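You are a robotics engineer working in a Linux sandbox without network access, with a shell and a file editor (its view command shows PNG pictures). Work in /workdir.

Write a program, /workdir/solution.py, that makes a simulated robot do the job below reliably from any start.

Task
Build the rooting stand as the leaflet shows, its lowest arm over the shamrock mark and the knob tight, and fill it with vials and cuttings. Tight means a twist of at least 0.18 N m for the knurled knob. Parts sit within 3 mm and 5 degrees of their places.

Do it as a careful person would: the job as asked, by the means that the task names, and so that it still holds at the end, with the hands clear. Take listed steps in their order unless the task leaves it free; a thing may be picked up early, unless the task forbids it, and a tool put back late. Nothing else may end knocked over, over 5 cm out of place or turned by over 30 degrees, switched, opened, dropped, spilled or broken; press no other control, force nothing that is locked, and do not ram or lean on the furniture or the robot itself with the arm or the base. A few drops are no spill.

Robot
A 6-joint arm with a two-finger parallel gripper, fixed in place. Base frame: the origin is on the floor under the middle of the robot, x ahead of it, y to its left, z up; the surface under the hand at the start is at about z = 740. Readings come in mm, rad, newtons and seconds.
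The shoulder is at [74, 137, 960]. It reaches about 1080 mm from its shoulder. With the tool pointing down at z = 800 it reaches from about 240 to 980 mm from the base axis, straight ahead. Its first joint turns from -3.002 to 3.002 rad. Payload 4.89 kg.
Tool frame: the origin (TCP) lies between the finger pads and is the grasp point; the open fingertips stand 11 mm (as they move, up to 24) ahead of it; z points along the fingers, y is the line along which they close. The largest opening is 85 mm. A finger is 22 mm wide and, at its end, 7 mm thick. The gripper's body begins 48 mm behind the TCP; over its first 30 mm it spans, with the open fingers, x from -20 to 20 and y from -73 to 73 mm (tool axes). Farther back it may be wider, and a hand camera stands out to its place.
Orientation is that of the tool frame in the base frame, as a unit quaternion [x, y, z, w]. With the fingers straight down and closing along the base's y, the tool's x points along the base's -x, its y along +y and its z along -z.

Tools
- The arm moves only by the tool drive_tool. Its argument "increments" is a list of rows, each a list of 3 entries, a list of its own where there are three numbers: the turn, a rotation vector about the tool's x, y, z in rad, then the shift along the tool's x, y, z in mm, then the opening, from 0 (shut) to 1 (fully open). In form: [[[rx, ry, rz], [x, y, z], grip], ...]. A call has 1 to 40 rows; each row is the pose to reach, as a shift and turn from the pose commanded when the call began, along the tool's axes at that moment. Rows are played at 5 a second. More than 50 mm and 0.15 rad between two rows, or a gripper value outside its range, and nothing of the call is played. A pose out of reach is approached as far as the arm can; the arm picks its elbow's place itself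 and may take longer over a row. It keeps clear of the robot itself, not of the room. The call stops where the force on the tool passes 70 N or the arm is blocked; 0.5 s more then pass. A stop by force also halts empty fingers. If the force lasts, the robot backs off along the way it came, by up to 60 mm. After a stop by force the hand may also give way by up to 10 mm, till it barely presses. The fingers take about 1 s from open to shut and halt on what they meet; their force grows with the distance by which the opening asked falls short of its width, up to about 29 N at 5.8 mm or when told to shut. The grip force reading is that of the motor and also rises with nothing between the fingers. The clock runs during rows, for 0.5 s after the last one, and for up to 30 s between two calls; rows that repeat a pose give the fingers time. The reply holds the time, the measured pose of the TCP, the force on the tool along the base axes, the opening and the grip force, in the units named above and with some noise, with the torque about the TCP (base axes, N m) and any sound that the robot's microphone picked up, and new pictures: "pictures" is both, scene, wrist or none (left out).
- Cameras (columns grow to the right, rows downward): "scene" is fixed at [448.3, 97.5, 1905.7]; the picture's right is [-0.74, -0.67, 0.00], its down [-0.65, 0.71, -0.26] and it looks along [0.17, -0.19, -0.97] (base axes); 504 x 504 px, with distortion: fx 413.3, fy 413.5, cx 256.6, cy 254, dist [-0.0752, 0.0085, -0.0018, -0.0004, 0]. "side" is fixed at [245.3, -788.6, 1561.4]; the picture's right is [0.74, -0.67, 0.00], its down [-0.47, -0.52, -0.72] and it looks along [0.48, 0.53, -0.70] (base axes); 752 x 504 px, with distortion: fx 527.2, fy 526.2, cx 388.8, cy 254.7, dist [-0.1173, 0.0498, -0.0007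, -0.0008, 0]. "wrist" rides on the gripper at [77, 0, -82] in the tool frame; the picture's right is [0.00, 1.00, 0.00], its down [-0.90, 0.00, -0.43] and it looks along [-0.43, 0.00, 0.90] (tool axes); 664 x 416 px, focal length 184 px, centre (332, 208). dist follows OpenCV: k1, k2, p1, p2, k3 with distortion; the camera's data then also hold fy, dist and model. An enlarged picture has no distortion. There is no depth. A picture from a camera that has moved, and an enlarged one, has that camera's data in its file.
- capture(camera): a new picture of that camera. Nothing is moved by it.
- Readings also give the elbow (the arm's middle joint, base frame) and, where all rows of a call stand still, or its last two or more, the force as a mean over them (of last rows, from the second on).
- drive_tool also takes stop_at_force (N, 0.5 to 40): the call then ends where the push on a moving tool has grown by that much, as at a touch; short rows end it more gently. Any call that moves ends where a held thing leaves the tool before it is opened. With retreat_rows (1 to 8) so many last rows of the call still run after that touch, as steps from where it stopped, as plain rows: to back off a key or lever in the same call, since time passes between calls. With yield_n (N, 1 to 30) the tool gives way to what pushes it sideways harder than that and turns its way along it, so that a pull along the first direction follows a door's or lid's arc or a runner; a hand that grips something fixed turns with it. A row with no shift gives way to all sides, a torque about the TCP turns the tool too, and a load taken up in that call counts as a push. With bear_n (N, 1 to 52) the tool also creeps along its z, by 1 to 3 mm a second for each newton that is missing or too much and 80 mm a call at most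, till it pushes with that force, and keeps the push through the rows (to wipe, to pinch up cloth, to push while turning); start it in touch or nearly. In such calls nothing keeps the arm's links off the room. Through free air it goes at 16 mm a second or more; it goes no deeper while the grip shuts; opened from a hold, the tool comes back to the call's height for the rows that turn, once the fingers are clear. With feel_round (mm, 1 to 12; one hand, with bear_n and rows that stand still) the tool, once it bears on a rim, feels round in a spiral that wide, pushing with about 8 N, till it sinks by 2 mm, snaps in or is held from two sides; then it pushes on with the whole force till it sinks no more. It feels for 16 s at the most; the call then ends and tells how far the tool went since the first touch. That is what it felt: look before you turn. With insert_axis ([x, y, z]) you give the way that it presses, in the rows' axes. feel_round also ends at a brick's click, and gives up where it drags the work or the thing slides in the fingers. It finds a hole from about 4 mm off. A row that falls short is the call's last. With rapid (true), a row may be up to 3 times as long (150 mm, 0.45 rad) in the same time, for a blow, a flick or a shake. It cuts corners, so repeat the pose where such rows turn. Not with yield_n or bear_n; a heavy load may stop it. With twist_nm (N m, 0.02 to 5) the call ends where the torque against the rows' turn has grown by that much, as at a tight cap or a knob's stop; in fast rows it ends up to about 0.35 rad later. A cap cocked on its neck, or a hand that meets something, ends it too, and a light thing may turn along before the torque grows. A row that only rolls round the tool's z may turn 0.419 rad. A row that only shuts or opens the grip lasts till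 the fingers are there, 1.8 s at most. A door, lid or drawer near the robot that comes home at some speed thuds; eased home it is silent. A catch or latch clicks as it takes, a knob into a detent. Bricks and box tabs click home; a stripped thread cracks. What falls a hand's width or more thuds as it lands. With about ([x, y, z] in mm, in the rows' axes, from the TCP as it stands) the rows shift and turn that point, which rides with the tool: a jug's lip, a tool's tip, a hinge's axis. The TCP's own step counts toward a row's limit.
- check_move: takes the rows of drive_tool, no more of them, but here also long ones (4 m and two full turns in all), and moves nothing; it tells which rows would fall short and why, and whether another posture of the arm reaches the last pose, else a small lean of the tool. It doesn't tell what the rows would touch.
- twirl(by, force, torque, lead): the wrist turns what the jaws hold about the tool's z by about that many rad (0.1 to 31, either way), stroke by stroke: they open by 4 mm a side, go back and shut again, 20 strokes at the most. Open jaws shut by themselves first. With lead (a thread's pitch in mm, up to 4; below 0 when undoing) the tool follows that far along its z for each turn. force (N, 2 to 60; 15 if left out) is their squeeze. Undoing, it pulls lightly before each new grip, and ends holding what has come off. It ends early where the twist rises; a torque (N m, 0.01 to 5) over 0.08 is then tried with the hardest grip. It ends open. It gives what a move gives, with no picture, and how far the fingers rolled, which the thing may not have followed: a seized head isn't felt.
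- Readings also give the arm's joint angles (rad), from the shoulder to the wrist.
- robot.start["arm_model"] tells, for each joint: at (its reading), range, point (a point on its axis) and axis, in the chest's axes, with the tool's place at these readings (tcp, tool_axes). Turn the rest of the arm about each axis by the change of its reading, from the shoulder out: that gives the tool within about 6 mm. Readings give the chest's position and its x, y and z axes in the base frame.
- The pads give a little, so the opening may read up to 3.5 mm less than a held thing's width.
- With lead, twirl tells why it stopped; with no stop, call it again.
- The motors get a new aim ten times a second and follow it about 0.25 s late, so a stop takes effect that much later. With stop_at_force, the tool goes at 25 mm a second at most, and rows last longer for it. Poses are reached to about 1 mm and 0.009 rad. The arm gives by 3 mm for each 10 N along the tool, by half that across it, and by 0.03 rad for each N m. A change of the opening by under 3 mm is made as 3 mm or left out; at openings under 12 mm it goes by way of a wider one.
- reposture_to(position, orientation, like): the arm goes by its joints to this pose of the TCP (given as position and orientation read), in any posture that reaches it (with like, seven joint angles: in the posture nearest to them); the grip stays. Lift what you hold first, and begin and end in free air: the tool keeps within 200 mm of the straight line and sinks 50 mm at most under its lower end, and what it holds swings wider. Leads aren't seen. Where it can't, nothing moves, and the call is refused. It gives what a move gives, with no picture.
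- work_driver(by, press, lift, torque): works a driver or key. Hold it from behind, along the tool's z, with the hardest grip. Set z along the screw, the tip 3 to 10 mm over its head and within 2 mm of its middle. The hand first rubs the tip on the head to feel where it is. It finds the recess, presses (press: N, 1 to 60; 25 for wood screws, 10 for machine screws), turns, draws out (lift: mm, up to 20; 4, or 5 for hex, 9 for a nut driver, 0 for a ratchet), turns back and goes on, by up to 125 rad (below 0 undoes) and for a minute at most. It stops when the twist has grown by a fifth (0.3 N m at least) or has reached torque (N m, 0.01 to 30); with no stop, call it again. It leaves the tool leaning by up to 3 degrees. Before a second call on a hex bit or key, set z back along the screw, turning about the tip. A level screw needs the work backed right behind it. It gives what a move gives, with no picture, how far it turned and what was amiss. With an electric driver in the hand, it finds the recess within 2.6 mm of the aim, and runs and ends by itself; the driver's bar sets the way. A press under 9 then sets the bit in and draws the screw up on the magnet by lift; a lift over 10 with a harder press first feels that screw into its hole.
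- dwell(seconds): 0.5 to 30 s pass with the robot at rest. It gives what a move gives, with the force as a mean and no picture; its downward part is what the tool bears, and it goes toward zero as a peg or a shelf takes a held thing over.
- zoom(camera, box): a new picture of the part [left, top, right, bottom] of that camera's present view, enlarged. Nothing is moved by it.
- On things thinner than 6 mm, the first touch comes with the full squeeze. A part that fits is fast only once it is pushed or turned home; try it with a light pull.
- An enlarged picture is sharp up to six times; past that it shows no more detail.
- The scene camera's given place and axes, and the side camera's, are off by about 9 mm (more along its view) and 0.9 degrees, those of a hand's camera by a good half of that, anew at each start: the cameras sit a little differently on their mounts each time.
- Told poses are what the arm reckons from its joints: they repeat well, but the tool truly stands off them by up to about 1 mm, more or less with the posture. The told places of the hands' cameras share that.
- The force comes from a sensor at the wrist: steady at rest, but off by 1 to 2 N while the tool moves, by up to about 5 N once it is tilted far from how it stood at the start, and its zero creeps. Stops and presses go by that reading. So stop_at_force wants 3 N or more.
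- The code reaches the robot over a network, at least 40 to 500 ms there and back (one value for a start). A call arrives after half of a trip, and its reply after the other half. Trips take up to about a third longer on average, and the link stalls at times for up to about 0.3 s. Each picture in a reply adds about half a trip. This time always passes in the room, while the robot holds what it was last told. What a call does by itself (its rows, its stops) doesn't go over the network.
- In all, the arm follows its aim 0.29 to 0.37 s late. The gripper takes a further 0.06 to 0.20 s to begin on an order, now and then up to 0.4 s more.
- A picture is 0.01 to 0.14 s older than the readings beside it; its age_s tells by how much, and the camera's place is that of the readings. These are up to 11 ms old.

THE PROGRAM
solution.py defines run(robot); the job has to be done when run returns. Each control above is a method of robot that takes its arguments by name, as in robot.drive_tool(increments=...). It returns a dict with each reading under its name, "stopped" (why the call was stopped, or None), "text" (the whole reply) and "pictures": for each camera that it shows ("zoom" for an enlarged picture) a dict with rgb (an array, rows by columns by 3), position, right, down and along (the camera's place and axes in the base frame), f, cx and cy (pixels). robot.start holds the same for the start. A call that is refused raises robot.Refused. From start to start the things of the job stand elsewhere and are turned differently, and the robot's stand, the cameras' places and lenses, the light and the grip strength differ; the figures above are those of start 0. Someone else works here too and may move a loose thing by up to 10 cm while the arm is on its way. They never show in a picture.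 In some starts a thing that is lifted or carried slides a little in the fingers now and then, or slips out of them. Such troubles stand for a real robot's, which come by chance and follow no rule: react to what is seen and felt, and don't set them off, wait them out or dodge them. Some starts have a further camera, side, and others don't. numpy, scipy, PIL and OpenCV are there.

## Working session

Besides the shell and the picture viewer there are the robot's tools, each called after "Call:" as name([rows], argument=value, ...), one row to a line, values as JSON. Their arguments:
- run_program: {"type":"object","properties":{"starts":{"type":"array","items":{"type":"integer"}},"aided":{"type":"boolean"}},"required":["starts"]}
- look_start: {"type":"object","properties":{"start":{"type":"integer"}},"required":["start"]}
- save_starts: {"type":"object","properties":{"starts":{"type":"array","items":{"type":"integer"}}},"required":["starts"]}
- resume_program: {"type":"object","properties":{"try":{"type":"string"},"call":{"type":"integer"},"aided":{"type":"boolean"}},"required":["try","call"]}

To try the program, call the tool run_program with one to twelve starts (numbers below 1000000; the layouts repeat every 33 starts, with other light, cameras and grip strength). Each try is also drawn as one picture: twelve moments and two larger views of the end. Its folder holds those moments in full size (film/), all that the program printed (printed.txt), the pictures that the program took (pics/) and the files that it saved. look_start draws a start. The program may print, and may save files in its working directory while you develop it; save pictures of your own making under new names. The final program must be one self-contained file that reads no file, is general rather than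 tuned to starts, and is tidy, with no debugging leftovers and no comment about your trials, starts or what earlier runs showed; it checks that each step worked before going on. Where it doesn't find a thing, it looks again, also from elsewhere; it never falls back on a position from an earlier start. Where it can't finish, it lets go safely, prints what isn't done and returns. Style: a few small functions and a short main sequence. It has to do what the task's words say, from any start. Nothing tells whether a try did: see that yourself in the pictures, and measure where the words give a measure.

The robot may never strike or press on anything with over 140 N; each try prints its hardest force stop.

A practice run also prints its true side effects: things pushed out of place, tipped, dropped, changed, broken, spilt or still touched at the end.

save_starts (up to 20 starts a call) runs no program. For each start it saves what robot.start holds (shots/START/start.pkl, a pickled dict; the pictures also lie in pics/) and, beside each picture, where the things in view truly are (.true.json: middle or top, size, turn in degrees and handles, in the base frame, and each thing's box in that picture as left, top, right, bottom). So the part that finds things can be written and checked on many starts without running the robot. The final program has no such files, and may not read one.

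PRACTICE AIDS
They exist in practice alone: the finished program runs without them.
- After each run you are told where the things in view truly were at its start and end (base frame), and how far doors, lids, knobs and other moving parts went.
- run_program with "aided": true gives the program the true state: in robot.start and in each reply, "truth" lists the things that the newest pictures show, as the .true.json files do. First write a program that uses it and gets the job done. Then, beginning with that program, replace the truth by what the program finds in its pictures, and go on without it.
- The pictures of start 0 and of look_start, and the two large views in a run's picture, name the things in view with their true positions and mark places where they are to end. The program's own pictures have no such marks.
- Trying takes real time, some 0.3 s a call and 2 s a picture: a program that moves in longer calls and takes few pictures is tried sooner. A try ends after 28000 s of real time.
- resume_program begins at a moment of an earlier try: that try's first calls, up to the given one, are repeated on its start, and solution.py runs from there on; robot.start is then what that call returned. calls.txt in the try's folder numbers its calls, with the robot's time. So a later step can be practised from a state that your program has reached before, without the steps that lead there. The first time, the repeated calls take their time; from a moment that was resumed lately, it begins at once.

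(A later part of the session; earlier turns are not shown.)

```bash
cd /workdir && wc -l dev/*.py && cat dev/p0_dev.py dev/p1_geom.py dev/p2_shapes.py
```

```text
   23 dev/dbg.py
   33 dev/dims.py
   21 dev/kin0.py
   46 dev/lib0.py
    8 dev/main_survey.py
   13 dev/mont.py
   18 dev/p0_dev.py
  102 dev/p1_geom.py
  125 dev/p2_shapes.py
  223 dev/p3_see.py
  171 dev/p4_find.py
  156 dev/p5_hand.py
  103 dev/p6_bench.py
   19 dev/t_cal.py
   21 dev/t_col.py
   19 dev/t_cork.py
   22 dev/t_dims.py
   18 dev/t_find.py
   13 dev/t_kin.py
   33 dev/t_leaf.py
   22 dev/t_map.py
   19 dev/t_sham.py
   12 dev/t_show.py
   12 dev/t_tab.py
 1252 total
import pickle, time
_LOG = open('trace.txt', 'w'); _KEPT = []; _T0 = time.time()
def _fmt(x):
    import numpy as np
    if isinstance(x, np.ndarray): return str(np.round(x, 2).tolist())
    if isinstance(x, (float, np.floating)): return '%.2f' % x
    if isinstance(x, (list, tuple)): return '[' + ' '.join(map(_fmt, x)) + ']'
    return str(x)
def trace(*a):
    _LOG.write('%4d ' % (time.time() - _T0) + ' '.join(map(_fmt, a)) + '\n'); _LOG.flush()
def keep(picture, hand):
    import cv2
    d = dict(picture); d['rgb'] = cv2.imencode('.png', picture['rgb'])[1]
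    b = globals().get('_BENCH'); n = len(_KEPT); _KEPT.append(0)
    st = None if b is None else dict(level=b.level, stand=[(t.kind, t.pose) for t in b.stand], loose=[(t.kind, t.pose) for t in b.loose], boards=[(t.kind, t.pose) for t in b.boards or ()])
    with open('views.pkl', 'ab') as f:
        pickle.dump(dict(n=n, pic=d, tool=hand.pose, width=hand.width, mount=hand.camera.mount, grey=hand.camera.grey, load=hand.load and (hand.load.kind, hand.load.pose), state=st), f)
    trace('view', n)
import itertools

import cv2
import numpy as np
from scipy import ndimage
from scipy.spatial import ConvexHull, cKDTree
from scipy.spatial.transform import Rotation

# Lengths are in mm, poses are 4 x 4 matrices in the base frame.
UP = np.array([0.0, 0.0, 1.0])


# ---------------------------------------------------------------- geometry

def turn(axis, degrees):
    """Rotation about the x, y or z axis as a pose; degrees may be an array."""
    angle = np.radians(degrees)
    i, j = {"x": (1, 2), "y": (2, 0), "z": (0, 1)}[axis]
    pose = np.zeros(np.shape(angle) + (4, 4)) + np.eye(4)
    pose[..., i, i] = pose[..., j, j] = np.cos(angle)
    pose[..., j, i], pose[..., i, j] = np.sin(angle), -np.sin(angle)
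    return pose


def shift(x=0.0, y=0.0, z=0.0):
    offset = np.stack(np.broadcast_arrays(x, y, z), -1)
    pose = np.zeros(offset.shape[:-1] + (4, 4)) + np.eye(4)
    pose[..., :3, 3] = offset
    return pose


def screw(vector):
    """Pose from a shift and a rotation vector."""
    pose = shift(*vector[:3])
    pose[:3, :3] = Rotation.from_rotvec(vector[3:]).as_matrix()
    return pose


def unscrew(pose):
    return np.r_[pose[:3, 3], Rotation.from_matrix(pose[:3, :3]).as_rotvec()]


def apply(pose, points):
    return points @ np.swapaxes(pose[..., :3, :3], -1, -2) + pose[..., None, :3, 3]


def pointing(heading, tilt):
    """Tool pointing down, then tilted towards its heading; a positive tilt has the camera on top."""
    return turn("z", heading) @ turn("x", 180) @ turn("y", tilt)


def grid(*axes):
    return [a.ravel() for a in np.meshgrid(*axes, indexing="ij")]


def bearing(vector):
    return np.degrees(np.arctan2(vector[1], vector[0]))


inv, norm = np.linalg.inv, np.linalg.norm


# ---------------------------------------------------------------- the arm

class Kinematics:
    """Closed-form model of the arm in its elbow-up, wrist-down posture."""
    UPPER, FORE, SIDE, WRIST, TOOL = 425.0, 392.0, 134.0, 100.0, 242.0
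    MOUNT = turn("x", -90) @ turn("z", 180)

    def __init__(self, start):
        model = start["arm_model"]
        self.shoulder = np.add(start["chest position"], model["point"][0])
        self.low, self.high = np.degrees(np.delete(model["range"], 2, 0)).T + [[4], [-4]]
        self.low[2], self.low[4], self.high[4] = 14, 14, 166

    def joints(self, tool):
        """Joint angles in degrees for tool poses; NaN where out of reach."""
        wrist = tool[..., :3, 3] - self.TOOL * tool[..., :3, 2] - self.shoulder
        with np.errstate(invalid="ignore"):
            radial = np.sqrt(wrist[..., 0] ** 2 + wrist[..., 1] ** 2 - self.SIDE ** 2)
            pan = np.degrees(np.arctan2(wrist[..., 1], wrist[..., 0]) - np.arctan2(self.SIDE, radial))
            local = turn("z", -pan) @ tool
            pitch = np.arctan2(-local[..., 0, 2], -local[..., 2, 2])
            swing = np.degrees(np.arccos(local[..., 1, 2]))
            out, up = radial - self.WRIST * np.cos(pitch), wrist[..., 2] + self.WRIST * np.sin(pitch)
            elbow = np.arccos((out ** 2 + up ** 2 - self.UPPER ** 2 - self.FORE ** 2) / (2 * self.UPPER * self.FORE))
            lift = np.arctan2(out, up) - np.arctan2(self.FORE * np.sin(elbow), self.UPPER + self.FORE * np.cos(elbow))
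            lift, elbow, pitch = np.degrees([lift, elbow, pitch])
            rest = turn("x", swing) @ turn("y", -pitch) @ local @ self.MOUNT.T
            roll = np.degrees(np.arctan2(rest[..., 0, 2], rest[..., 0, 0]))
            q = np.stack([pan, lift, elbow, lift + elbow - pitch, swing, roll], -1)
            valid = ((q > self.low) & (q < self.high)).all(-1, keepdims=True)
        return np.where(valid, q, np.nan)

    def frames(self, q):
        """Poses of the forearm's end, the wrist link and the tool."""
        fore = (shift(*self.shoulder) @ turn("z", q[..., 0]) @ turn("y", q[..., 1]) @ shift(z=self.UPPER)
                @ turn("y", q[..., 2]) @ shift(z=self.FORE))
        link = fore @ shift(y=self.SIDE) @ turn("y", -q[..., 3])
        tool = (link @ shift(x=self.WRIST) @ turn("x", -q[..., 4]) @ turn("y", q[..., 5])
                @ shift(y=self.TOOL) @ self.MOUNT)
        return fore, link, tool


# ---------------------------------------------------------------- the things

def circle(radius, z, x=0.0, first=0, last=360):
    angle = np.radians(np.arange(first, last + 1e-6, 10))
    return np.c_[x + radius * np.cos(angle), radius * np.sin(angle), np.full(len(angle), z)]


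def oblong(half_x, half_y, z):
    return np.array([[1, 1, 0], [-1, 1, 0], [-1, -1, 0], [1, -1, 0], [1, 1, 0]]) * [half_x, half_y, 0] + [0.0, 0.0, z]


def lathe(*profile):
    return [circle(radius, z) for radius, z in profile]


def along(loop, spacing):
    """Evenly spaced points on a closed loop, and the loop's direction at each."""
    sides = np.diff(loop, axis=0)
    ends = np.cumsum(norm(sides, axis=1))
    count = int(np.clip(ends[-1] / spacing, 8, 120))
    way = (np.arange(count) + 0.5) * ends[-1] / count
    k = np.searchsorted(ends, way)
    heading = sides[k] / norm(sides[k], axis=1, keepdims=True)
    return loop[k + 1] - heading * (ends[k] - way)[:, None], heading


class Solid:
    """A convex piece of a thing, in one colour; a crisp one has a true outline."""

    def __init__(self, colour, loops, crisp=True):
        self.colour, self.crisp, self.corners = colour, crisp, np.vstack(loops)
        self.faces = np.unique(ConvexHull(self.corners).equations.round(4), axis=0)
        self.low, self.high = self.corners.min(0), self.corners.max(0)

    def depth(self, points):
        """How far inside the points lie; negative outside."""
        return -(points @ self.faces[:, :3].T + self.faces[:, 3]).max(-1)

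    def crossing(self, eye, points, margin):
        """Where the rays from eye enter the solid, 1 being at the points; infinite for a miss."""
        rate = (points - eye) @ self.faces[:, :3].T
        with np.errstate(divide="ignore", invalid="ignore"):
            reach = (margin - self.faces[:, :3] @ eye - self.faces[:, 3]) / rate
        enter, leave = np.where(rate < 0, reach, 0).max(1), np.where(rate >= 0, reach, np.inf).min(1)
        return np.where(enter < leave, enter, np.inf)

    def filling(self, spacing):
        """Points spread through the solid and over its surface."""
        steps = np.maximum(np.ceil((self.high - self.low) / spacing).astype(int), 1) + 1
        points = np.stack(grid(*map(np.linspace, self.low, self.high, steps)), -1)
        points = points[self.depth(points) > -0.7 * spacing]
        for _ in range(3):
            beyond = points @ self.faces[:, :3].T + self.faces[:, 3]
            points = points - np.maximum(beyond.max(1), 0)[:, None] * self.faces[beyond.argmax(1), :3]
        return points


class Shape:
    """Solids and holes in a thing's own frame: z up, the origin under its middle."""

    def __init__(self, solids, holes=(), spacing=3.0):
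        self.solids, self.holes, self.colour = solids, holes, solids[0].colour
        self.cloud = np.vstack([solid.filling(spacing) for solid in solids])
        self.low, self.high = self.cloud.min(0), self.cloud.max(0)
        self.middle, self.radius = (self.low + self.high) / 2, norm(self.high - self.low) / 2


def ring(colour, *profile):
    return Shape([Solid(colour, lathe(*profile))], [lathe((8.9, 1), (8.9, profile[-1][1] - 1))])


def cutting(colour):
    return Shape([Solid("oak", lathe((13, 0), (13, 13.5))), Solid("oak", lathe((7, -11), (9.2, 0))),
                  Solid("stem", lathe((2, -33), (2, -11))),
                  Solid(colour, lathe((3, 14), (20, 40), (22, 58), (10, 68)), crisp=False)])


def arm_outline(z):
    return np.vstack([circle(17.7, z, 75, -90, 90), oblong(17.6, 17.7, z)[1:3]])


def shamrock_leaf(direction):
    lobes = [circle(3.8, z, 11.7) + [0, y, 0] for y in (-3.7, 3.7) for z in (26, 26.1)] + [[[2, 0, 26]]]
    return Solid("green", [apply(shift(49) @ turn("z", direction), np.vstack(lobes))])


SHAPES = {
    "foot": Shape([Solid("marble", lathe((75, 0), (75, 23), (72, 26))),
                   Solid("post", [oblong(6, 6, 26), oblong(6, 6, 175.5), oblong(4, 4, 181.5)]),
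                   Solid("post", lathe((4, 181.5), (4, 194.5), (3, 195.5))),
                   *map(shamrock_leaf, (68, 180, -68))], spacing=4.0),
    "collar": ring("brass", (22, 0), (22, 6.5), (19, 9.5), (15, 11.3), (10, 12)),
    "washer": ring("brass", (15, 0), (16, 1), (16, 8), (15, 9)),
    "sleeve": ring("green", (13, 0), (14, 1), (14, 39), (13, 40)),
    "spacer": ring("green", (13, 0), (14, 1), (14, 15), (13, 16)),
    "knob": Shape([Solid("green", lathe((15.3, 0), (15.3, 17), (11, 21), (4, 22)))]),
    "arm": Shape([Solid("oak", [arm_outline(0), arm_outline(12)])],
                 [[oblong(6.5, 6.5, 0.5), oblong(6.5, 6.5, 11.5)], [circle(12.8, 0.5, 75), circle(12.8, 11.5, 75)]]),
    "vial": Shape([Solid("blue", lathe((15, 60), (15, 72))), Solid("blue", lathe((10.3, 0), (13, 60)))]),
    "spider": cutting("leaf"),
    "purple": cutting("purple"),
    "tall rack": Shape([Solid("wood", [oblong(130, 28, 0), oblong(130, 28, 42)])], spacing=5.0),
    "low rack": Shape([Solid("wood", [oblong(117.5, 28, 0), oblong(117.5, 28, 32)])], spacing=5.0),
    "leaflet": Shape([Solid("paper", [apply(turn("y", -30) @ shift(z=148.5) @ turn("y", 90), oblong(148.5, 210, z))
                                      for z in (0, -3)])], spacing=8.0),
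}


class Thing:
    def __init__(self, kind, pose):
        self.kind, self.shape, self.pose, self.support = kind, SHAPES[kind], pose, 0.0

    @property
    def middle(self):
        return apply(self.pose, self.shape.middle)[0]

    @property
    def cloud(self):
        return apply(self.pose, self.shape.cloud)

    def depth(self, points):
        """How far inside the thing's main solid the points lie."""
        return self.shape.solids[0].depth(apply(inv(self.pose), points))
```

```bash
cd /workdir && cat dev/p3_see.py
```

```text
# ---------------------------------------------------------------- seeing

# Hue, its tolerance and the least saturation, all measured against the table's grey.
COLOURS = {"brass": (-78, 13, 0.30), "post": (-62, 34, 0.13), "wood": (-55, 17, 0.16), "oak": (-57, 15, 0.16),
           "green": (-150, 28, 0.13), "blue": (137, 35, 0.13), "leaf": (-110, 25, 0.20), "stem": (-102, 30, 0.14),
           "purple": (48, 42, 0.12)}
# The least lightness of what has no colour.
WHITES = {"table": -0.8, "paper": 0.05, "marble": 0.2}


def ramp(value, middle, width):
    return np.clip((value - middle) / width + 0.5, 0, 1)


def tint(rgb):
    level = np.log(rgb + np.float32(4))
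    return np.stack([level[..., 0] - level[..., 1], level[..., 2] - level[..., 1], level[..., 1]], -1)


class Camera:
    """The hand camera's place on the tool, and how it sees the table's grey."""

    def __init__(self):
        self.mount = shift(76.7, 0, -81.6) @ turn("y", -25.5) @ turn("z", 90)
        self.grey = np.array([0.0, 0.0, 4.8])


class View:
    """A picture with the tool's pose and the fingers' opening at that moment."""

    def __init__(self, picture, camera, tool, width):
        self.rgb = cv2.GaussianBlur(picture["rgb"], (0, 0), 0.9)
        self.focal, self.centre = picture["f"], np.array([picture["cx"], picture["cy"]])
        self.camera, self.tool, self.fingers = camera, tool, finger_solids(width)

    @property
    def pose(self):
        return self.tool @ self.camera.mount

    def project(self, points):
        """Pixels and depths of points."""
        local = (points - self.pose[:3, 3]) @ self.pose[:3, :3]
        depth = np.maximum(local[..., 2], 1)
        return self.focal * local[..., :2] / depth[..., None] + self.centre + PIXEL_ORIGIN, depth

    def shows(self, points):
        """Which points lie in the picture and clear of the fingers."""
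        pixels, depth = self.project(points)
        shown = (depth > 20) & ((pixels > 4) & (pixels < np.subtract(self.rgb.shape[1::-1], 5))).all(-1)
        for finger in self.fingers:
            corners = self.project(apply(self.tool, finger.corners))[0]
            sides = ConvexHull(corners).equations
            shown[shown] = (pixels[shown] @ sides[:, :2].T + sides[:, 2]).max(-1) > 0
        return shown

    def sample(self, points):
        pixels = self.project(points)[0].astype(np.float32)
        return cv2.remap(self.rgb, pixels, None, cv2.INTER_LINEAR, borderMode=cv2.BORDER_REPLICATE).astype(np.float32)

    def likeness(self, rgb, colour):
        """From 0 to 1: how well pixels match a named colour."""
        red, blue, light = np.moveaxis(tint(rgb) - self.camera.grey, -1, 0)
        saturation = np.hypot(red, blue)
        if colour in WHITES:
            return ramp(-saturation, -0.17, 0.1) * ramp(light, WHITES[colour], 0.3)
        hue, tolerance, least = COLOURS[colour]
        off = (np.degrees(np.arctan2(blue, red)) - hue + 180) % 360 - 180
        like = ramp(saturation, least, 0.8 * least) * ramp(-abs(off), -tolerance, 0.6 * tolerance)
        return like * (0.5 + 0.5 * ramp(light / 0.2 - off / 6, -0.5, 1.2)) if colour == "oak" else like


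PIXEL_ORIGIN = -0.5


def fingertip(width):
    """How far the fingertips stand ahead of the TCP."""
    return np.sqrt(57.15 ** 2 - (width / 2 - 5.1) ** 2) - 32.6


def finger_solids(width):
    tip = fingertip(width)
    return [Solid("", [oblong(13, 5.5, tip + 2) + [0, side * (width / 2 + 3.5), 0],
                       oblong(15, 10, tip - 45) + [0, side * (width / 2 + 8), 0],
                       oblong(22, 25, -60) + [0, side * (width / 4 + 35), 0]]) for side in (-1, 1)]


def contours(shape, eye):
    """Loops that bound a shape seen from eye: each piece's points, outward normals and solid."""
    towards = shape.middle - eye
    across = np.linalg.svd(towards[None])[2][1:]
    pieces = []
    for solid in shape.solids:
        if solid.crisp:
            rays = solid.corners - eye
            flat = rays @ across.T / np.maximum(rays @ towards, 1)[:, None] * 1e5
            hull = cv2.convexHull(flat.astype(np.float32), returnPoints=False)[:, 0]
            pieces.append((solid.corners[np.r_[hull, hull[0]]], solid, None))
    for near, far in shape.holes:
        pieces += [(near, shape.solids[0], far), (far, shape.solids[0], near)]
    for loop, solid, other in pieces:
        points, heading = along(loop, 2.0)
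        normals = np.cross(heading, points - eye)
        normals /= np.maximum(norm(normals, axis=1, keepdims=True), 1e-6)
        outward = np.sign(((points - loop.mean(0)) * normals).sum(1, keepdims=True))
        normals *= outward if other is None else -outward
        keep = abs((heading * (points - eye)).sum(1)) < 0.97 * norm(points - eye, axis=1)
        if solid.colour == "marble":
            keep &= points[:, 2] > 22
        if other is not None:
            through = eye + (points - eye) * (other[0, 2] - eye[2]) / (points[:, 2:] - eye[2])
            keep &= np.array([cv2.pointPolygonTest(other[:, :2].astype(np.float32), p, True) > -0.05
                              for p in through[:, :2]])
        for piece in shape.solids:
            if piece is not solid:
                alike = piece.colour == solid.colour
                keep &= piece.crossing(eye, points, 0.5 if alike else -0.1) > (1e6 if alike else 1)
        yield points[keep], normals[keep], solid


def unhidden(view, points, others):
    """Which points no other thing hides."""
    eye, clear = view.pose[:3, 3], view.shows(points)
    for other in others:
        rays, towards = points[clear] - eye, other.middle - eye
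        near = clear.copy()
        near[clear] = (rays @ towards) ** 2 > (towards @ towards - other.shape.radius ** 2) * (rays ** 2).sum(1)
        if near.any():
            local = apply(inv(other.pose), np.vstack([eye, points[near]]))
            clear[near] = np.min([solid.crossing(local[0], local[1:], 0.7) for solid in other.shape.solids], 0) > 1
    return clear


def find_edges(view, points, normals, colour, reach):
    """How far out along the normals the colour ends, how sure that is, and a pixel's size."""
    pixel = view.project(points)[1] / view.focal
    step = np.maximum(reach / 9, 0.8 * pixel)
    offsets = np.arange(-13, 14) * step[:, None]
    rgb = view.sample(points[:, None] + offsets[..., None] * normals[:, None])
    like = view.likeness(rgb, colour)
    slope = norm(rgb[:, 4:-2] - rgb[:, 2:-4], axis=-1)
    inside, outside = np.maximum(like[:, :-6], like[:, 1:-5]), np.minimum(like[:, 6:], like[:, 5:-1])
    gate = inside * (1 - (0.85 if colour in ("wood", *WHITES) else 1) * outside)
    window = np.exp(-0.5 * (offsets[:, 3:-3] / np.maximum(reach, 2.5 * pixel)[:, None]) ** 2)
    rows, best = np.arange(len(points)), (np.sqrt(slope) * gate * window)[:, 1:-1].argmax(1) + 1
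    before, at, after = (slope[rows, best + k] for k in (-1, 0, 1))
    fraction = np.clip(0.5 * (after - before) / np.maximum(2 * at - before - after, 1e-3), -0.7, 0.7)
    return (best - 10 + fraction) * step, ramp(gate[rows, best], 0.25, 0.5) * ramp(at, 5, 6), pixel


def measure(thing, view, others, reach):
    """The thing's expected outline in a view against the picture: points, normals, offsets, sureness, pixel size."""
    found = [np.zeros((0, 9))]
    if view.project(thing.middle)[1] > 20:
        for points, normals, solid in contours(thing.shape, apply(inv(thing.pose), view.pose[:3, 3])[0]):
            points, normals = apply(thing.pose, points), normals @ thing.pose[:3, :3].T
            seen = unhidden(view, points, others)
            if seen.any():
                edges = find_edges(view, points[seen], normals[seen], solid.colour, reach)
                found.append(np.column_stack([points[seen], normals[seen], *edges]))
    found = np.vstack(found)
    return found[:, :3], found[:, 3:6], *found[:, 6:].T


def leverage(frame, points, normals):
    """How far small shifts and turns about a frame's axes move points along their normals."""
    normals = normals @ frame[:3, :3]
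    return np.c_[normals, np.cross(apply(inv(frame), points), normals)]


def solve(rows, offsets, sure, pixel, reach, slack, moved):
    """Robust least squares for the step that explains the offsets, held back by slack."""
    noise, step = 4 * np.hypot(0.5 * pixel, 0.1), np.zeros(len(slack))
    for scale in (0.7, 0.35, 0.2):
        misfit = (offsets - rows @ step) / np.maximum(scale * reach, 0.35 * noise)
        weighted = rows.T * sure / (1 + misfit ** 2) ** 2 / noise ** 2
        step = np.linalg.solve(weighted @ rows + np.diag(slack ** -2), weighted @ offsets - moved / slack ** 2)
    return step


def agreement(offsets, sure, pixel):
    return (sure * np.exp(-0.5 * (offsets / np.hypot(pixel, 0.5)) ** 2)).sum() / max(len(sure), 25)


def fit(thing, views, slack, others=(), reaches=(8, 4, 2, 1), riders=(), held=False):
    """Moves a thing, and what rides on it, until the outlines match the views; the match is its support.

    slack tells how freely it may shift (mm) and turn (degrees) about its middle, along the base's axes.
    For a held thing these are the tool's axes, and its pose is the one in the last view.
    """
    slack, moved, group = np.r_[slack[:3], np.radians(slack[3:])], np.zeros(6), (thing, *riders)
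    for reach in (*reaches, reaches[-1]):
        frame, found = shift(*thing.middle), []
        if held:
            frame[:3, :3] = views[-1].tool[:3, :3]
        for view, part in itertools.product(views, group):
            carry = view.tool @ inv(views[-1].tool) if held else np.eye(4)
            screens = [other for other in dict.fromkeys((*others, *group)) if other is not part]
            points, normals, *edges = measure(Thing(part.kind, carry @ part.pose), view, screens, reach)
            found.append(np.column_stack([leverage(carry @ frame, points, normals), *edges]))
        found = np.vstack(found)
        step = solve(found[:, :6], *found[:, 6:].T, reach, slack, moved)
        moved += step
        for part in group:
            part.pose = frame @ screw(step) @ inv(frame) @ part.pose
    thing.support = agreement(*found[:, 6:].T)
    return thing


def calibrate(camera, foot, views):
    """Finds the camera's true place on the tool together with the foot's pose."""
    slack, moved = np.r_[[8] * 3, [0.02] * 3, 30, 30, 3, 1e-4, 1e-4, 0.5], np.zeros(12)
    for reach in (16, 12, 8, 5, 3, 2, 1, 1):
        found = []
        for view in views:
            points, normals, *edges = measure(foot, view, (), reach)
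            found.append(np.column_stack([-leverage(view.pose, points, normals),
                                          leverage(foot.pose, points, normals), *edges]))
        found = np.vstack(found)
        step = solve(found[:, :12], *found[:, 12:].T, reach, slack, moved)
        camera.mount, foot.pose, moved = camera.mount @ screw(step[:6]), foot.pose @ screw(step[6:]), moved + step
    foot.support = agreement(*found[:, 12:].T)
```

```bash
cd /workdir && cat dev/p4_find.py
```

```text
# ---------------------------------------------------------------- finding things

# The ways in which each kind can rest on a table, as tilts of its axis.
RESTS = {"foot": (0,), "tall rack": (0,), "low rack": (0,), "arm": (0,), "collar": (0, 180), "washer": (0,), "sleeve": (0, 90),
         "spacer": (0, 90), "knob": (0, 90, 180), "vial": (0, 87)}
ON_TABLE = (15, 15, 0.3, 0.3, 0.3, 15)
CELL = 3.0


def vote(views, points, colour, screens=()):
    """The share of the views that show a colour at the points."""
    total, count = np.zeros((2, *points.shape[:-1]), np.float32)
    for view in views:
        shown = unhidden(view, points, screens)
        if shown.any():
            total[shown] += view.likeness(view.sample(points)[shown], colour)
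            count += shown
    return total / np.maximum(count, min(2, len(views)))


class Patch:
    """A square of the table's plane as some views show it."""

    def __init__(self, views, centre, radius, level, screens=()):
        steps = np.arange(-radius, radius, CELL)
        self.views, self.level, self.screens = views, level, screens
        self.points = np.stack(np.broadcast_arrays(centre[0] + steps, centre[1] + steps[:, None], level), -1)
        self.grey = vote(views, self.points, "table", screens)
        self.table = ndimage.uniform_filter(self.grey, int(150 / CELL)) > 0.2

    def votes(self, colour, height):
        return vote(self.views, self.points + height * UP, colour, self.screens)

    def peaks(self, answers, least):
        """Places on the table where a stack of answers peaks, each with the layer that peaks there."""
        best = answers.max(0) * self.table
        tops = np.argwhere((best == ndimage.maximum_filter(best, int(33 / CELL))) & (best > least))
        return [(self.points[i, j], answers[:, i, j].argmax()) for i, j in tops[np.argsort(-best[tuple(tops.T)])[:10]]]


def stencil(points):
    """A filter that answers to a patch with this outline."""
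    half = int(abs(points[:, :2]).max() / CELL) + 4
    patch = np.zeros((2 * half + 1,) * 2, np.uint8)
    cv2.fillConvexPoly(patch, cv2.convexHull(np.round(points[:, :2] / CELL + half).astype(np.int32)), 1)
    border = cv2.dilate(patch, np.ones((5, 5), np.uint8)) - patch
    return patch / patch.sum() - border / border.sum()


def guess_resting(kind, patch):
    """Rough poses for things of a kind that rest on the table."""
    shape = SHAPES[kind]
    for tilt in RESTS[kind]:
        rest = turn("y", tilt) @ shift(*-shape.middle)
        rest[2, 3] -= apply(rest, shape.cloud)[:, 2].min()
        body = apply(rest, shape.solids[0].corners if tilt % 180 == 0 else shape.cloud)
        votes = patch.votes(shape.colour, 0.8 * body[:, 2].max())
        yaws = range(0, 180, 10) if shape.high[0] > 80 or tilt % 180 else [0]
        answers = np.array([cv2.filter2D(votes, -1, stencil(apply(turn("z", yaw), body))) for yaw in yaws])
        for place, k in patch.peaks(answers, 0.3):
            for spin in (0, 180) if kind == "arm" or (tilt % 180 and kind in ("vial", "knob")) else (0,):
                yield Thing(kind, shift(*place) @ turn("z", yaws[k] + spin) @ rest)


def guess_cuttings(kind, patch):
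    """Rough poses for cuttings in any position: leaves first, then the cork and stem that go with them."""
    colour, heights, views = SHAPES[kind].solids[-1].colour, range(12, 110, 16), patch.views
    votes = np.array([patch.votes(colour, height) ** 2 for height in heights])
    answers = ndimage.gaussian_filter(votes, (0, 2, 2)) - ndimage.gaussian_filter(votes, (0, 8, 8))
    yaw, tilt = np.array([(yaw, tilt) for tilt in range(0, 121, 8)
                          for yaw in np.linspace(0, 360, 1 + int(45 * np.sin(np.radians(tilt))), endpoint=False)]).T
    turns = turn("z", yaw) @ turn("y", tilt)
    cork = np.vstack([circle(9, -3)[:-1:6], circle(9, 3)[3::6], np.outer([-12, 0], UP)])
    stem, leaves = np.outer(np.arange(-36, -19, 4), UP), np.outer(np.arange(18, 50, 4), UP)
    for place, k in patch.peaks(answers, 0.12):
        poses = np.vstack([shift(*place + heights[k] * UP) @ turns @ shift(z=-way) for way in (24, 32, 40, 48)])
        poses = poses[poses[:, 2, 3] > patch.level + 8]
        for _ in range(2):
            corks = vote(views, apply(poses, cork), "oak", patch.screens).mean(1)
            scores = (corks ** 2 + 0.4 * vote(views, apply(poses, stem), "stem", patch.screens).mean(1)
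                      + 0.4 * vote(views, apply(poses, leaves), colour, patch.screens).mean(1))
            best = poses[scores.argmax()]
            near = turns[turns[:, :3, 2] @ best[:3, 2] > 0.9]
            poses = np.vstack([shift(*best[:3, 3] + offset) @ near for offset in itertools.product((-4, 0, 4), repeat=3)])
        yield Thing(kind, best @ shift(z=-7))


def landmarks(views):
    """Places of the features that two views have in common."""
    sift, marks, found = cv2.SIFT_create(1500, contrastThreshold=0.02), [], [np.zeros((0, 3))]
    for view in views:
        keys, codes = sift.detectAndCompute(cv2.cvtColor(view.rgb, cv2.COLOR_RGB2GRAY), None)
        if len(keys) > 2:
            rays = np.insert((cv2.KeyPoint_convert(keys) - view.centre - PIXEL_ORIGIN) / view.focal, 2, 1, axis=1)
            marks.append((view.pose[:3, 3], rays @ view.pose[:3, :3].T / norm(rays, axis=1, keepdims=True), codes))
    for (eye, rays, codes), (other_eye, other_rays, other_codes) in itertools.combinations(marks, 2):
        pairs = [(a.queryIdx, a.trainIdx) for a, b in cv2.BFMatcher().knnMatch(codes, other_codes, 2)
                 if a.distance < 0.8 * b.distance]
        first, second = np.array(pairs, int).reshape(-1, 2).T
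        across, between = np.cross(rays[first], other_rays[second]), other_eye - eye
        sine = norm(across, axis=1) + 1e-9
        way = (np.cross(between, other_rays[second]) * across).sum(1) / sine ** 2
        meet = (sine > 0.15) & (abs(across @ between) < 2 * sine) & (way > 100)
        found.append((eye + rays[first] * way[:, None])[meet])
    return np.vstack(found)


def find_leaflet(views, level):
    """The leaning board that carries most of the features above the table, or None."""
    points, best = landmarks(views) - level * UP, np.zeros((0, 3))
    points = points[(points[:, 2] > 30) & (points[:, 2] < 260)]
    for yaw in range(360):
        lean = turn("z", yaw) @ turn("y", -30)
        local = points @ lean[:3, :3]
        for axis, extent in ((0, 8), (1, 390)) if len(local) else ():
            local = local[np.argsort(local[:, axis])]
            ends = np.searchsorted(local[:, axis], local[:, axis] + extent)
            first = (ends - np.arange(len(ends))).argmax()
            local = local[first:ends[first]]
        if len(local) > len(best):
            best, facing = local, yaw
    if len(best) < 20:
        return None
    place = shift(np.median(best[:, 0]) / np.cos(np.radians(30)), np.percentile(best[:, 1], (1, 99)).mean(), level)
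    return fit(Thing("leaflet", turn("z", facing) @ place), views, (2, 30, 0.3, 0.3, 0.3, 1), reaches=(30, 20, 10))


def find_foot(patch, stand=()):
    """The foot's best match on a patch; stand is the foot as last seen, with the parts on it."""
    marks = [("green", [solid.corners.mean(0) for solid in SHAPES["foot"].solids[-3:]])]
    marks += [("oak", apply(inv(stand[0].pose) @ part.pose, np.outer((30, 40, 50), (1, 0, 0)) + 12 * UP))
              for part in stand if part.kind == "arm"]
    feet = []
    for foot in guess_resting("foot", patch):
        poses = foot.pose @ turn("z", np.arange(0, 360, 3))
        scores = sum(vote(patch.views, apply(poses, np.array(points)), colour).mean(1) for colour, points in marks)
        foot.pose = poses[scores.argmax()]
        riders = [Thing(part.kind, foot.pose @ inv(stand[0].pose) @ part.pose) for part in stand[1:]]
        feet.append(fit(foot, patch.views, ON_TABLE, patch.screens, (12, 8, 4, 2, 1), riders))
    return max(feet, key=lambda foot: foot.support, default=None)


def slack_of(kind):
    return ON_TABLE if kind in RESTS else (8, 8, 8, 15, 15, 15)


def clash(thing, other):
    """Whether two things would take up the same room."""
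    if norm(thing.middle - other.middle) > thing.shape.radius + other.shape.radius:
        return False
    for first, second in ((thing, other), (other, thing)):
        corners = first.shape.solids[0].corners
        if (second.depth(apply(first.pose, (corners + corners.mean(0)) / 2)) > 0.5).mean() > 0.15:
            return True
    return False


def detect(kinds, patch, known):
    """The things of these kinds on a patch that are not known yet, the best matches first."""
    guesses = []
    for kind in kinds:
        for thing in (guess_resting if kind in RESTS else guess_cuttings)(kind, patch):
            if not any(clash(thing, other) for other in known):
                guesses.append(fit(thing, patch.views, slack_of(kind), known, reaches=(10, 5, 2, 1)))
    found = []
    for thing in sorted(guesses, key=lambda guess: -guess.support):
        if thing.support > 0.45 and not any(clash(thing, other) for other in (*known, *found)):
            found.append(thing)
    return found
```

```bash
cd /workdir && cat dev/p5_hand.py dev/p6_bench.py dev/main_survey.py
```

```text
# ---------------------------------------------------------------- moving

OPEN = 85.0


class Setback(Exception):
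    """A step went wrong in a way that a fresh look and another try may mend."""


def line(start, end, step):
    """Poses on the straight way to end, no more than step mm apart."""
    move = unscrew(inv(start) @ end)
    count = int(max(norm(move[:3]) / step, norm(move[3:]) * 330 / step)) + 1
    return [start @ screw(move * k / count) for k in range(1, count + 1)]


def hand_spheres(opening):
    """The hand as spheres (x, y, z, radius) in the tool frame, with a little to spare except at the pads."""
    tip, half = fingertip(opening), opening / 2
    finger = [(x, half + 3.5, tip - back, 3.5) for x in (-8, 0, 8) for back in (3, 9, 16, 23, 30)]
    finger += [(x, half + out, tip - back, 8) for x in (-7, 7) for out, back in ((8, 30), (9, 40), (17, 44), (24, 52))]
    finger += [(x, half * share + 12, tip * share - 77 + 32 * share, 9) for x in (-12, 12) for share in (0.3, 0.6, 0.85)]
    finger += [(0, 0.6 * half + 38, 0.5 * tip - 58, 16), (0, 58, -70 - half / 3, 16), (0, 36, -82, 22)]
    body = [(0, 0, z, 42) for z in (-105, -130, -155)] + [(0, 0, z, 54) for z in (-190, -228, -262)]
    body += [(80, 0, -90, 25), (52, 0, -106, 22)] + [(-47, y, z, 20) for y in (-8, 8) for z in (-77, -103)]
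    return np.array(finger + [(x, -y, z, r) for x, y, z, r in finger] + body)


FOREARM = np.array([(0, 7, z, 58) for z in range(-360, 1, 40)] + [(0, 55, 0, 56), (0, -15, 0, 56)]
                   + [(0, y, -392, 75) for y in (0, 70, 140)])
WRIST = np.array([(-15, 0, 0, 55), (25, 0, 0, 55), (60, 0, 0, 50), (0, -40, 0, 54)])


class Hand:
    """The robot's controls in terms of tool poses."""

    def __init__(self, robot):
        self.robot, self.arm, self.camera = robot, Kinematics(robot.start), Camera()
        self.opening, self.load = OPEN, None
        self.note(robot.start)
        self.aim = self.pose

    def note(self, reply):
        self.pose = shift(*reply["position"])
        self.pose[:3, :3] = Rotation.from_quat(reply["orientation"]).as_matrix()
        self.width, self.force = reply["width"], np.array(reply["force"])
        return reply

    def play(self, poses, **options):
        """Drives through poses; returns why it was stopped, or None."""
        for first in range(0, len(poses), 40):
            moves = [unscrew(inv(self.aim) @ pose) for pose in poses[first:first + 40]]
            rows = [[move[3:].tolist(), move[:3].tolist(), self.opening / OPEN] for move in moves]
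            reply = self.note(self.robot.drive_tool(increments=rows, **options))
            self.aim = self.aim @ screw(moves[-1])
            miss = unscrew(inv(self.aim) @ self.pose)
            trace("play", len(rows), options, reply["position"], "miss", miss[:3], np.degrees(miss[3:]), "F", self.force, "w", self.width, "t", reply["clock"], reply["stopped"])  # dev
            astray = norm(miss[:3]) > 4 or norm(miss[3:]) > 0.03
            if reply["stopped"] or astray:
                self.aim = self.pose
            if self.load is not None and self.width < 0.5 * HOLDS[self.load.kind].width:
                self.load = None
                raise Setback("it slipped out")
            if reply["stopped"] or astray:
                return reply["stopped"] or "fell short"
        return None

    def move(self, *poses, step=30):
        """Straight moves through free air."""
        path = [pose for start, end in zip((self.aim, *poses), poses) for pose in line(start, end, step)]
        if self.play(path + path[-1:]):
            raise Setback("the way was blocked")

    def feel(self, pose, step, force):
        """A straight move that ends at a touch; returns whether it did."""
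        return bool(self.play(line(self.aim, pose, step), stop_at_force=force))

    def set_fingers(self, opening):
        self.opening = opening
        self.play([self.aim] * 2)

    def shoot(self, centre=None, radius=None):
        """A view of a ball of some radius, or else of all that lies ahead of the fingers."""
        box = np.array([132.0, 0, 532, 250])
        if centre is not None:
            local = apply(inv(self.pose @ self.camera.mount), centre)[0]
            distance, focal = norm(local), self.robot.start["pictures"]["wrist"]["f"]
            half = np.clip(focal * radius * distance / max(local[2], 1) ** 2, 35, 208) * np.array([664 / 416, 1])
            middle = np.clip(focal * local[:2] / max(local[2], 1) + (332, 208), half, (664, 416) - half)
            box = np.r_[middle - half, middle + half]
        picture = self.robot.zoom(camera="wrist", box=box.tolist())["pictures"]["zoom"]
        keep(picture, self)  # dev
        return View(picture, self.camera, self.pose, self.width)


class Room:
    """The free room among some things, above a floor."""

    def __init__(self, arm, things, floor):
        self.arm, self.floor = arm, floor
        self.tree = cKDTree(np.vstack([thing.cloud for thing in things] + [np.zeros((1, 3))]))

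    def gaps(self, tools, opening, load=None):
        """For tool poses: the least gap (negative where blocked or out of reach), and how crowded it is."""
        angles, hand = self.arm.joints(tools), hand_spheres(opening)
        if load is not None:
            points = np.unique((load.cloud / 8).round(), axis=0) * 8
            hand = np.vstack([hand, np.insert(points, 3, 5, axis=1)])
        low = (apply(tools, hand[:, :3])[..., 2] - hand[:, 3]).min(-1) - self.floor
        least, crowd = np.where(np.isnan(angles[..., 0]), -99, low), np.zeros(low.shape)
        free = least > 0
        if free.any():
            parts = (FOREARM, WRIST, hand)
            centres = np.hstack([apply(frame, part[:, :3]) for frame, part in zip(self.arm.frames(angles[free]), parts)])
            gaps = self.tree.query(centres, distance_upper_bound=110)[0] - np.vstack(parts)[:, 3]
            least[free] = np.minimum(low[free], gaps.min(1))
            crowd[free] = (np.clip(1 - gaps / 15, 0, 2) ** 2).sum(1)
        return least, crowd

    def swing(self, start, end, step):
        """Poses on the way that the joints take, no more than step mm apart."""
        ends = self.arm.joints(np.array([start, end]))
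        if np.isnan(ends).any():
            return np.array(line(start, end, step))
        poses = self.arm.frames(np.linspace(*ends, 200))[2]
        moves = inv(poses[:-1]) @ poses[1:]
        way = np.maximum(norm(moves[:, :3, 3], axis=1), 330 * Rotation.from_matrix(moves[:, :3, :3]).magnitude())
        way = np.r_[0, np.cumsum(way + 1e-9)]
        shares = np.interp(np.linspace(0, way[-1], int(way[-1] / step) + 2), way, np.linspace(0, 1, 200))[1:]
        return self.arm.frames(ends[0] + np.outer(shares, ends[1] - ends[0]))[2]

    def route(self, start, end, opening, load, headroom):
        """Way points from start to end that keep well clear, crossing no lower than headroom."""
        def lifted(pose, height):
            rise = max(height - pose[2, 3], 0)
            inward = (self.arm.shoulder - pose[:3, 3]) * (1, 1, 0)
            options = [shift(*rise * UP + share * inward) @ pose for share in (0, 0.05, 0.1, 0.2, 0.3)]
            return next((option for option in options if not np.isnan(self.arm.joints(option)).any()), pose)

        best, best_gap = None, 0
        wanted = min(25, 0.9 * self.gaps(np.array([start, end]), opening, load)[0].min())
        for height in range(int(headroom), int(headroom) + 400, 50):
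            stops = [start, lifted(start, height), lifted(end, height), end]
            path = np.vstack([self.swing(a, b, 10) for a, b in zip(stops, stops[1:])])
            gaps = self.gaps(path, opening, load)[0]
            away = np.minimum(*(norm(path[:, :3, 3] - pose[:3, 3], axis=1) for pose in (start, end)))
            gap = (gaps - np.minimum(25, wanted + 0.1 * away)).min()
            if gap >= 0:
                return stops
            if gaps[away > 15].min(initial=99) > best_gap:
                best, best_gap = stops, gaps[away > 15].min(initial=99)
        if best is None:
            raise Setback("there is no free way")
        return best


# ---------------------------------------------------------------- keeping track of the table

RACKS = ("tall rack", "low rack")
PARTS = ("arm", "collar", "washer", "sleeve", "spacer", "knob", "vial")
CUTTINGS = ("spider", "purple")
LEAFLET_TOP = 260


class Bench:
    """What is known of the table: the stand (foot first), the loose things and the leaflet."""

    def __init__(self, hand):
        self.hand, self.level, self.stand, self.loose, self.boards = hand, 740.0, [], [], None

    @property
    def things(self):
        return [*self.stand, *self.loose, *(self.boards or ())]

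    def room(self, without=None):
        floor = self.level + (LEAFLET_TOP if self.boards is None else 0)
        return Room(self.hand.arm, [thing for thing in self.things if thing is not without], floor)

    def travel(self, pose):
        """Goes to a pose over the things on the table."""
        hand, room = self.hand, self.room()
        opening = hand.opening if hand.load is None else hand.width
        far = norm(pose[:2, 3] - hand.aim[:2, 3]) > 80
        stops = room.route(hand.aim, pose, opening, hand.load, self.level + (150 if far else 0))
        path = [pose for start, end in zip(stops, stops[1:]) for pose in room.swing(start, end, 45)]
        if hand.play(path + path[-1:]):
            raise Setback("the way was blocked")

    def polar(self, azimuth, radius, height):
        return shift(*self.hand.arm.shoulder[:2], self.level + height) @ turn("z", azimuth) @ shift(radius)

    def visit(self, poses, centre=None, radius=None):
        """Views from those of the poses that can be reached."""
        views = []
        for pose in poses:
            if self.room().gaps(pose[None], self.hand.opening)[0] > 5:
                self.travel(pose)
                views.append(self.hand.shoot(centre, radius))
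        return views

    def survey_views(self):
        rings = ((480, 180, 0, (-60, -20, 20, 60)), (720, 180, -5, (56, 28, 0, -28, -56)),
                 (800, 20, 10, (-38, -19, 0, 19, 38)))
        return self.visit([self.polar(self.facing + azimuth, radius, 370) @ pointing(heading, tilt)
                           for radius, heading, tilt, azimuths in rings for azimuth in azimuths])

    def round_views(self, centre, distance, radius, angles):
        """Views of a centre, with the camera aimed at it from several headings and tilts."""
        azimuth = bearing(centre - self.hand.arm.shoulder)
        poses = []
        for heading, tilt in angles:
            lens = pointing(azimuth + heading, tilt) @ self.hand.camera.mount
            lens[:3, 3] = centre - distance * lens[:3, 2]
            poses.append(lens @ inv(self.hand.camera.mount))
        return self.visit(poses, centre, radius)

    def learn_grey(self, views, centre):
        points = centre + np.insert(np.stack(grid(*[np.arange(-250, 250, 8.0)] * 2), -1), 2, 0, axis=1)[None]
        self.hand.camera.grey = np.median(np.vstack([tint(view.sample(points))[view.shows(points)] for view in views]), 0)

    def get_bearings(self):
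        """Finds the table, the foot and the camera's true place, then maps everything."""
        hand = self.hand
        hand.set_fingers(OPEN)
        under = np.r_[hand.pose[:2, 3], self.level]
        self.facing = bearing(under - hand.arm.shoulder)
        self.travel(self.polar(self.facing, 480, 450) @ pointing(180, 0))
        views = [hand.shoot(under, 2000)]
        self.learn_grey(views, under)
        patch = Patch(views, under, 700, self.level)
        near = norm(patch.points[..., :2] - hand.arm.shoulder[:2], axis=-1) < 750
        self.facing = bearing(patch.points[near & (patch.grey > 0.9)].mean(0) - hand.arm.shoulder)
        views = self.survey_views()
        self.centre = self.polar(self.facing, 600, 0)[:3, 3]
        foot = find_foot(Patch(views, self.centre, 600, self.level))
        if foot is None:
            raise Setback("the foot is not to be seen")
        close = self.round_views(foot.middle, 335, 125, ((60, 45), (90, 0), (135, -5), (180, 0), (270, 0), (300, 45)))
        self.learn_grey(close, foot.pose[:3, 3])
        foot = find_foot(Patch(close, foot.middle, 220, self.level)) or foot
        calibrate(hand.camera, foot, close)
        trace("calibrated", foot.support, foot.pose[:3, 3], unscrew(inv(Camera().mount) @ hand.camera.mount), "facing", self.facing)  # dev
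        if foot.support < 0.65:
            raise Setback("the foot's pictures do not agree")
        self.level, self.stand = foot.pose[2, 3], [foot]
        self.boards = [board for board in [find_leaflet(views + close, self.level)] if board]
        self.map(views + close, self.centre, 720)

    def map(self, views, centre, radius):
        """Replaces what is known of the loose things within a square."""
        self.loose = [thing for thing in self.loose if abs(thing.middle - centre)[:2].max() > radius - 50]
        patch = Patch(views, centre, radius, self.level, self.boards)
        for kinds in (RACKS, PARTS, CUTTINGS):
            self.loose += detect(kinds, patch, self.things)
        if radius > 500:
            self.spots = patch.points[::10, ::10][ndimage.minimum_filter(patch.grey, 45)[::10, ::10] > 0.5]
        trace("map", [(thing.kind, round(thing.support, 2)) for thing in self.things])  # dev
def run(robot):
    global _BENCH
    _BENCH = bench = Bench(Hand(robot))
    bench.get_bearings()
    bench.hand.shoot()
    pickle.dump(dict(spots=bench.spots, facing=bench.facing, start={k: v for k, v in robot.start.items() if k != 'pictures'}), open('bench.pkl', 'wb'))
    from collections import Counter
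    print(dict(Counter(t.kind for t in bench.things)), 'min support %.2f' % min(t.support for t in bench.loose))
```

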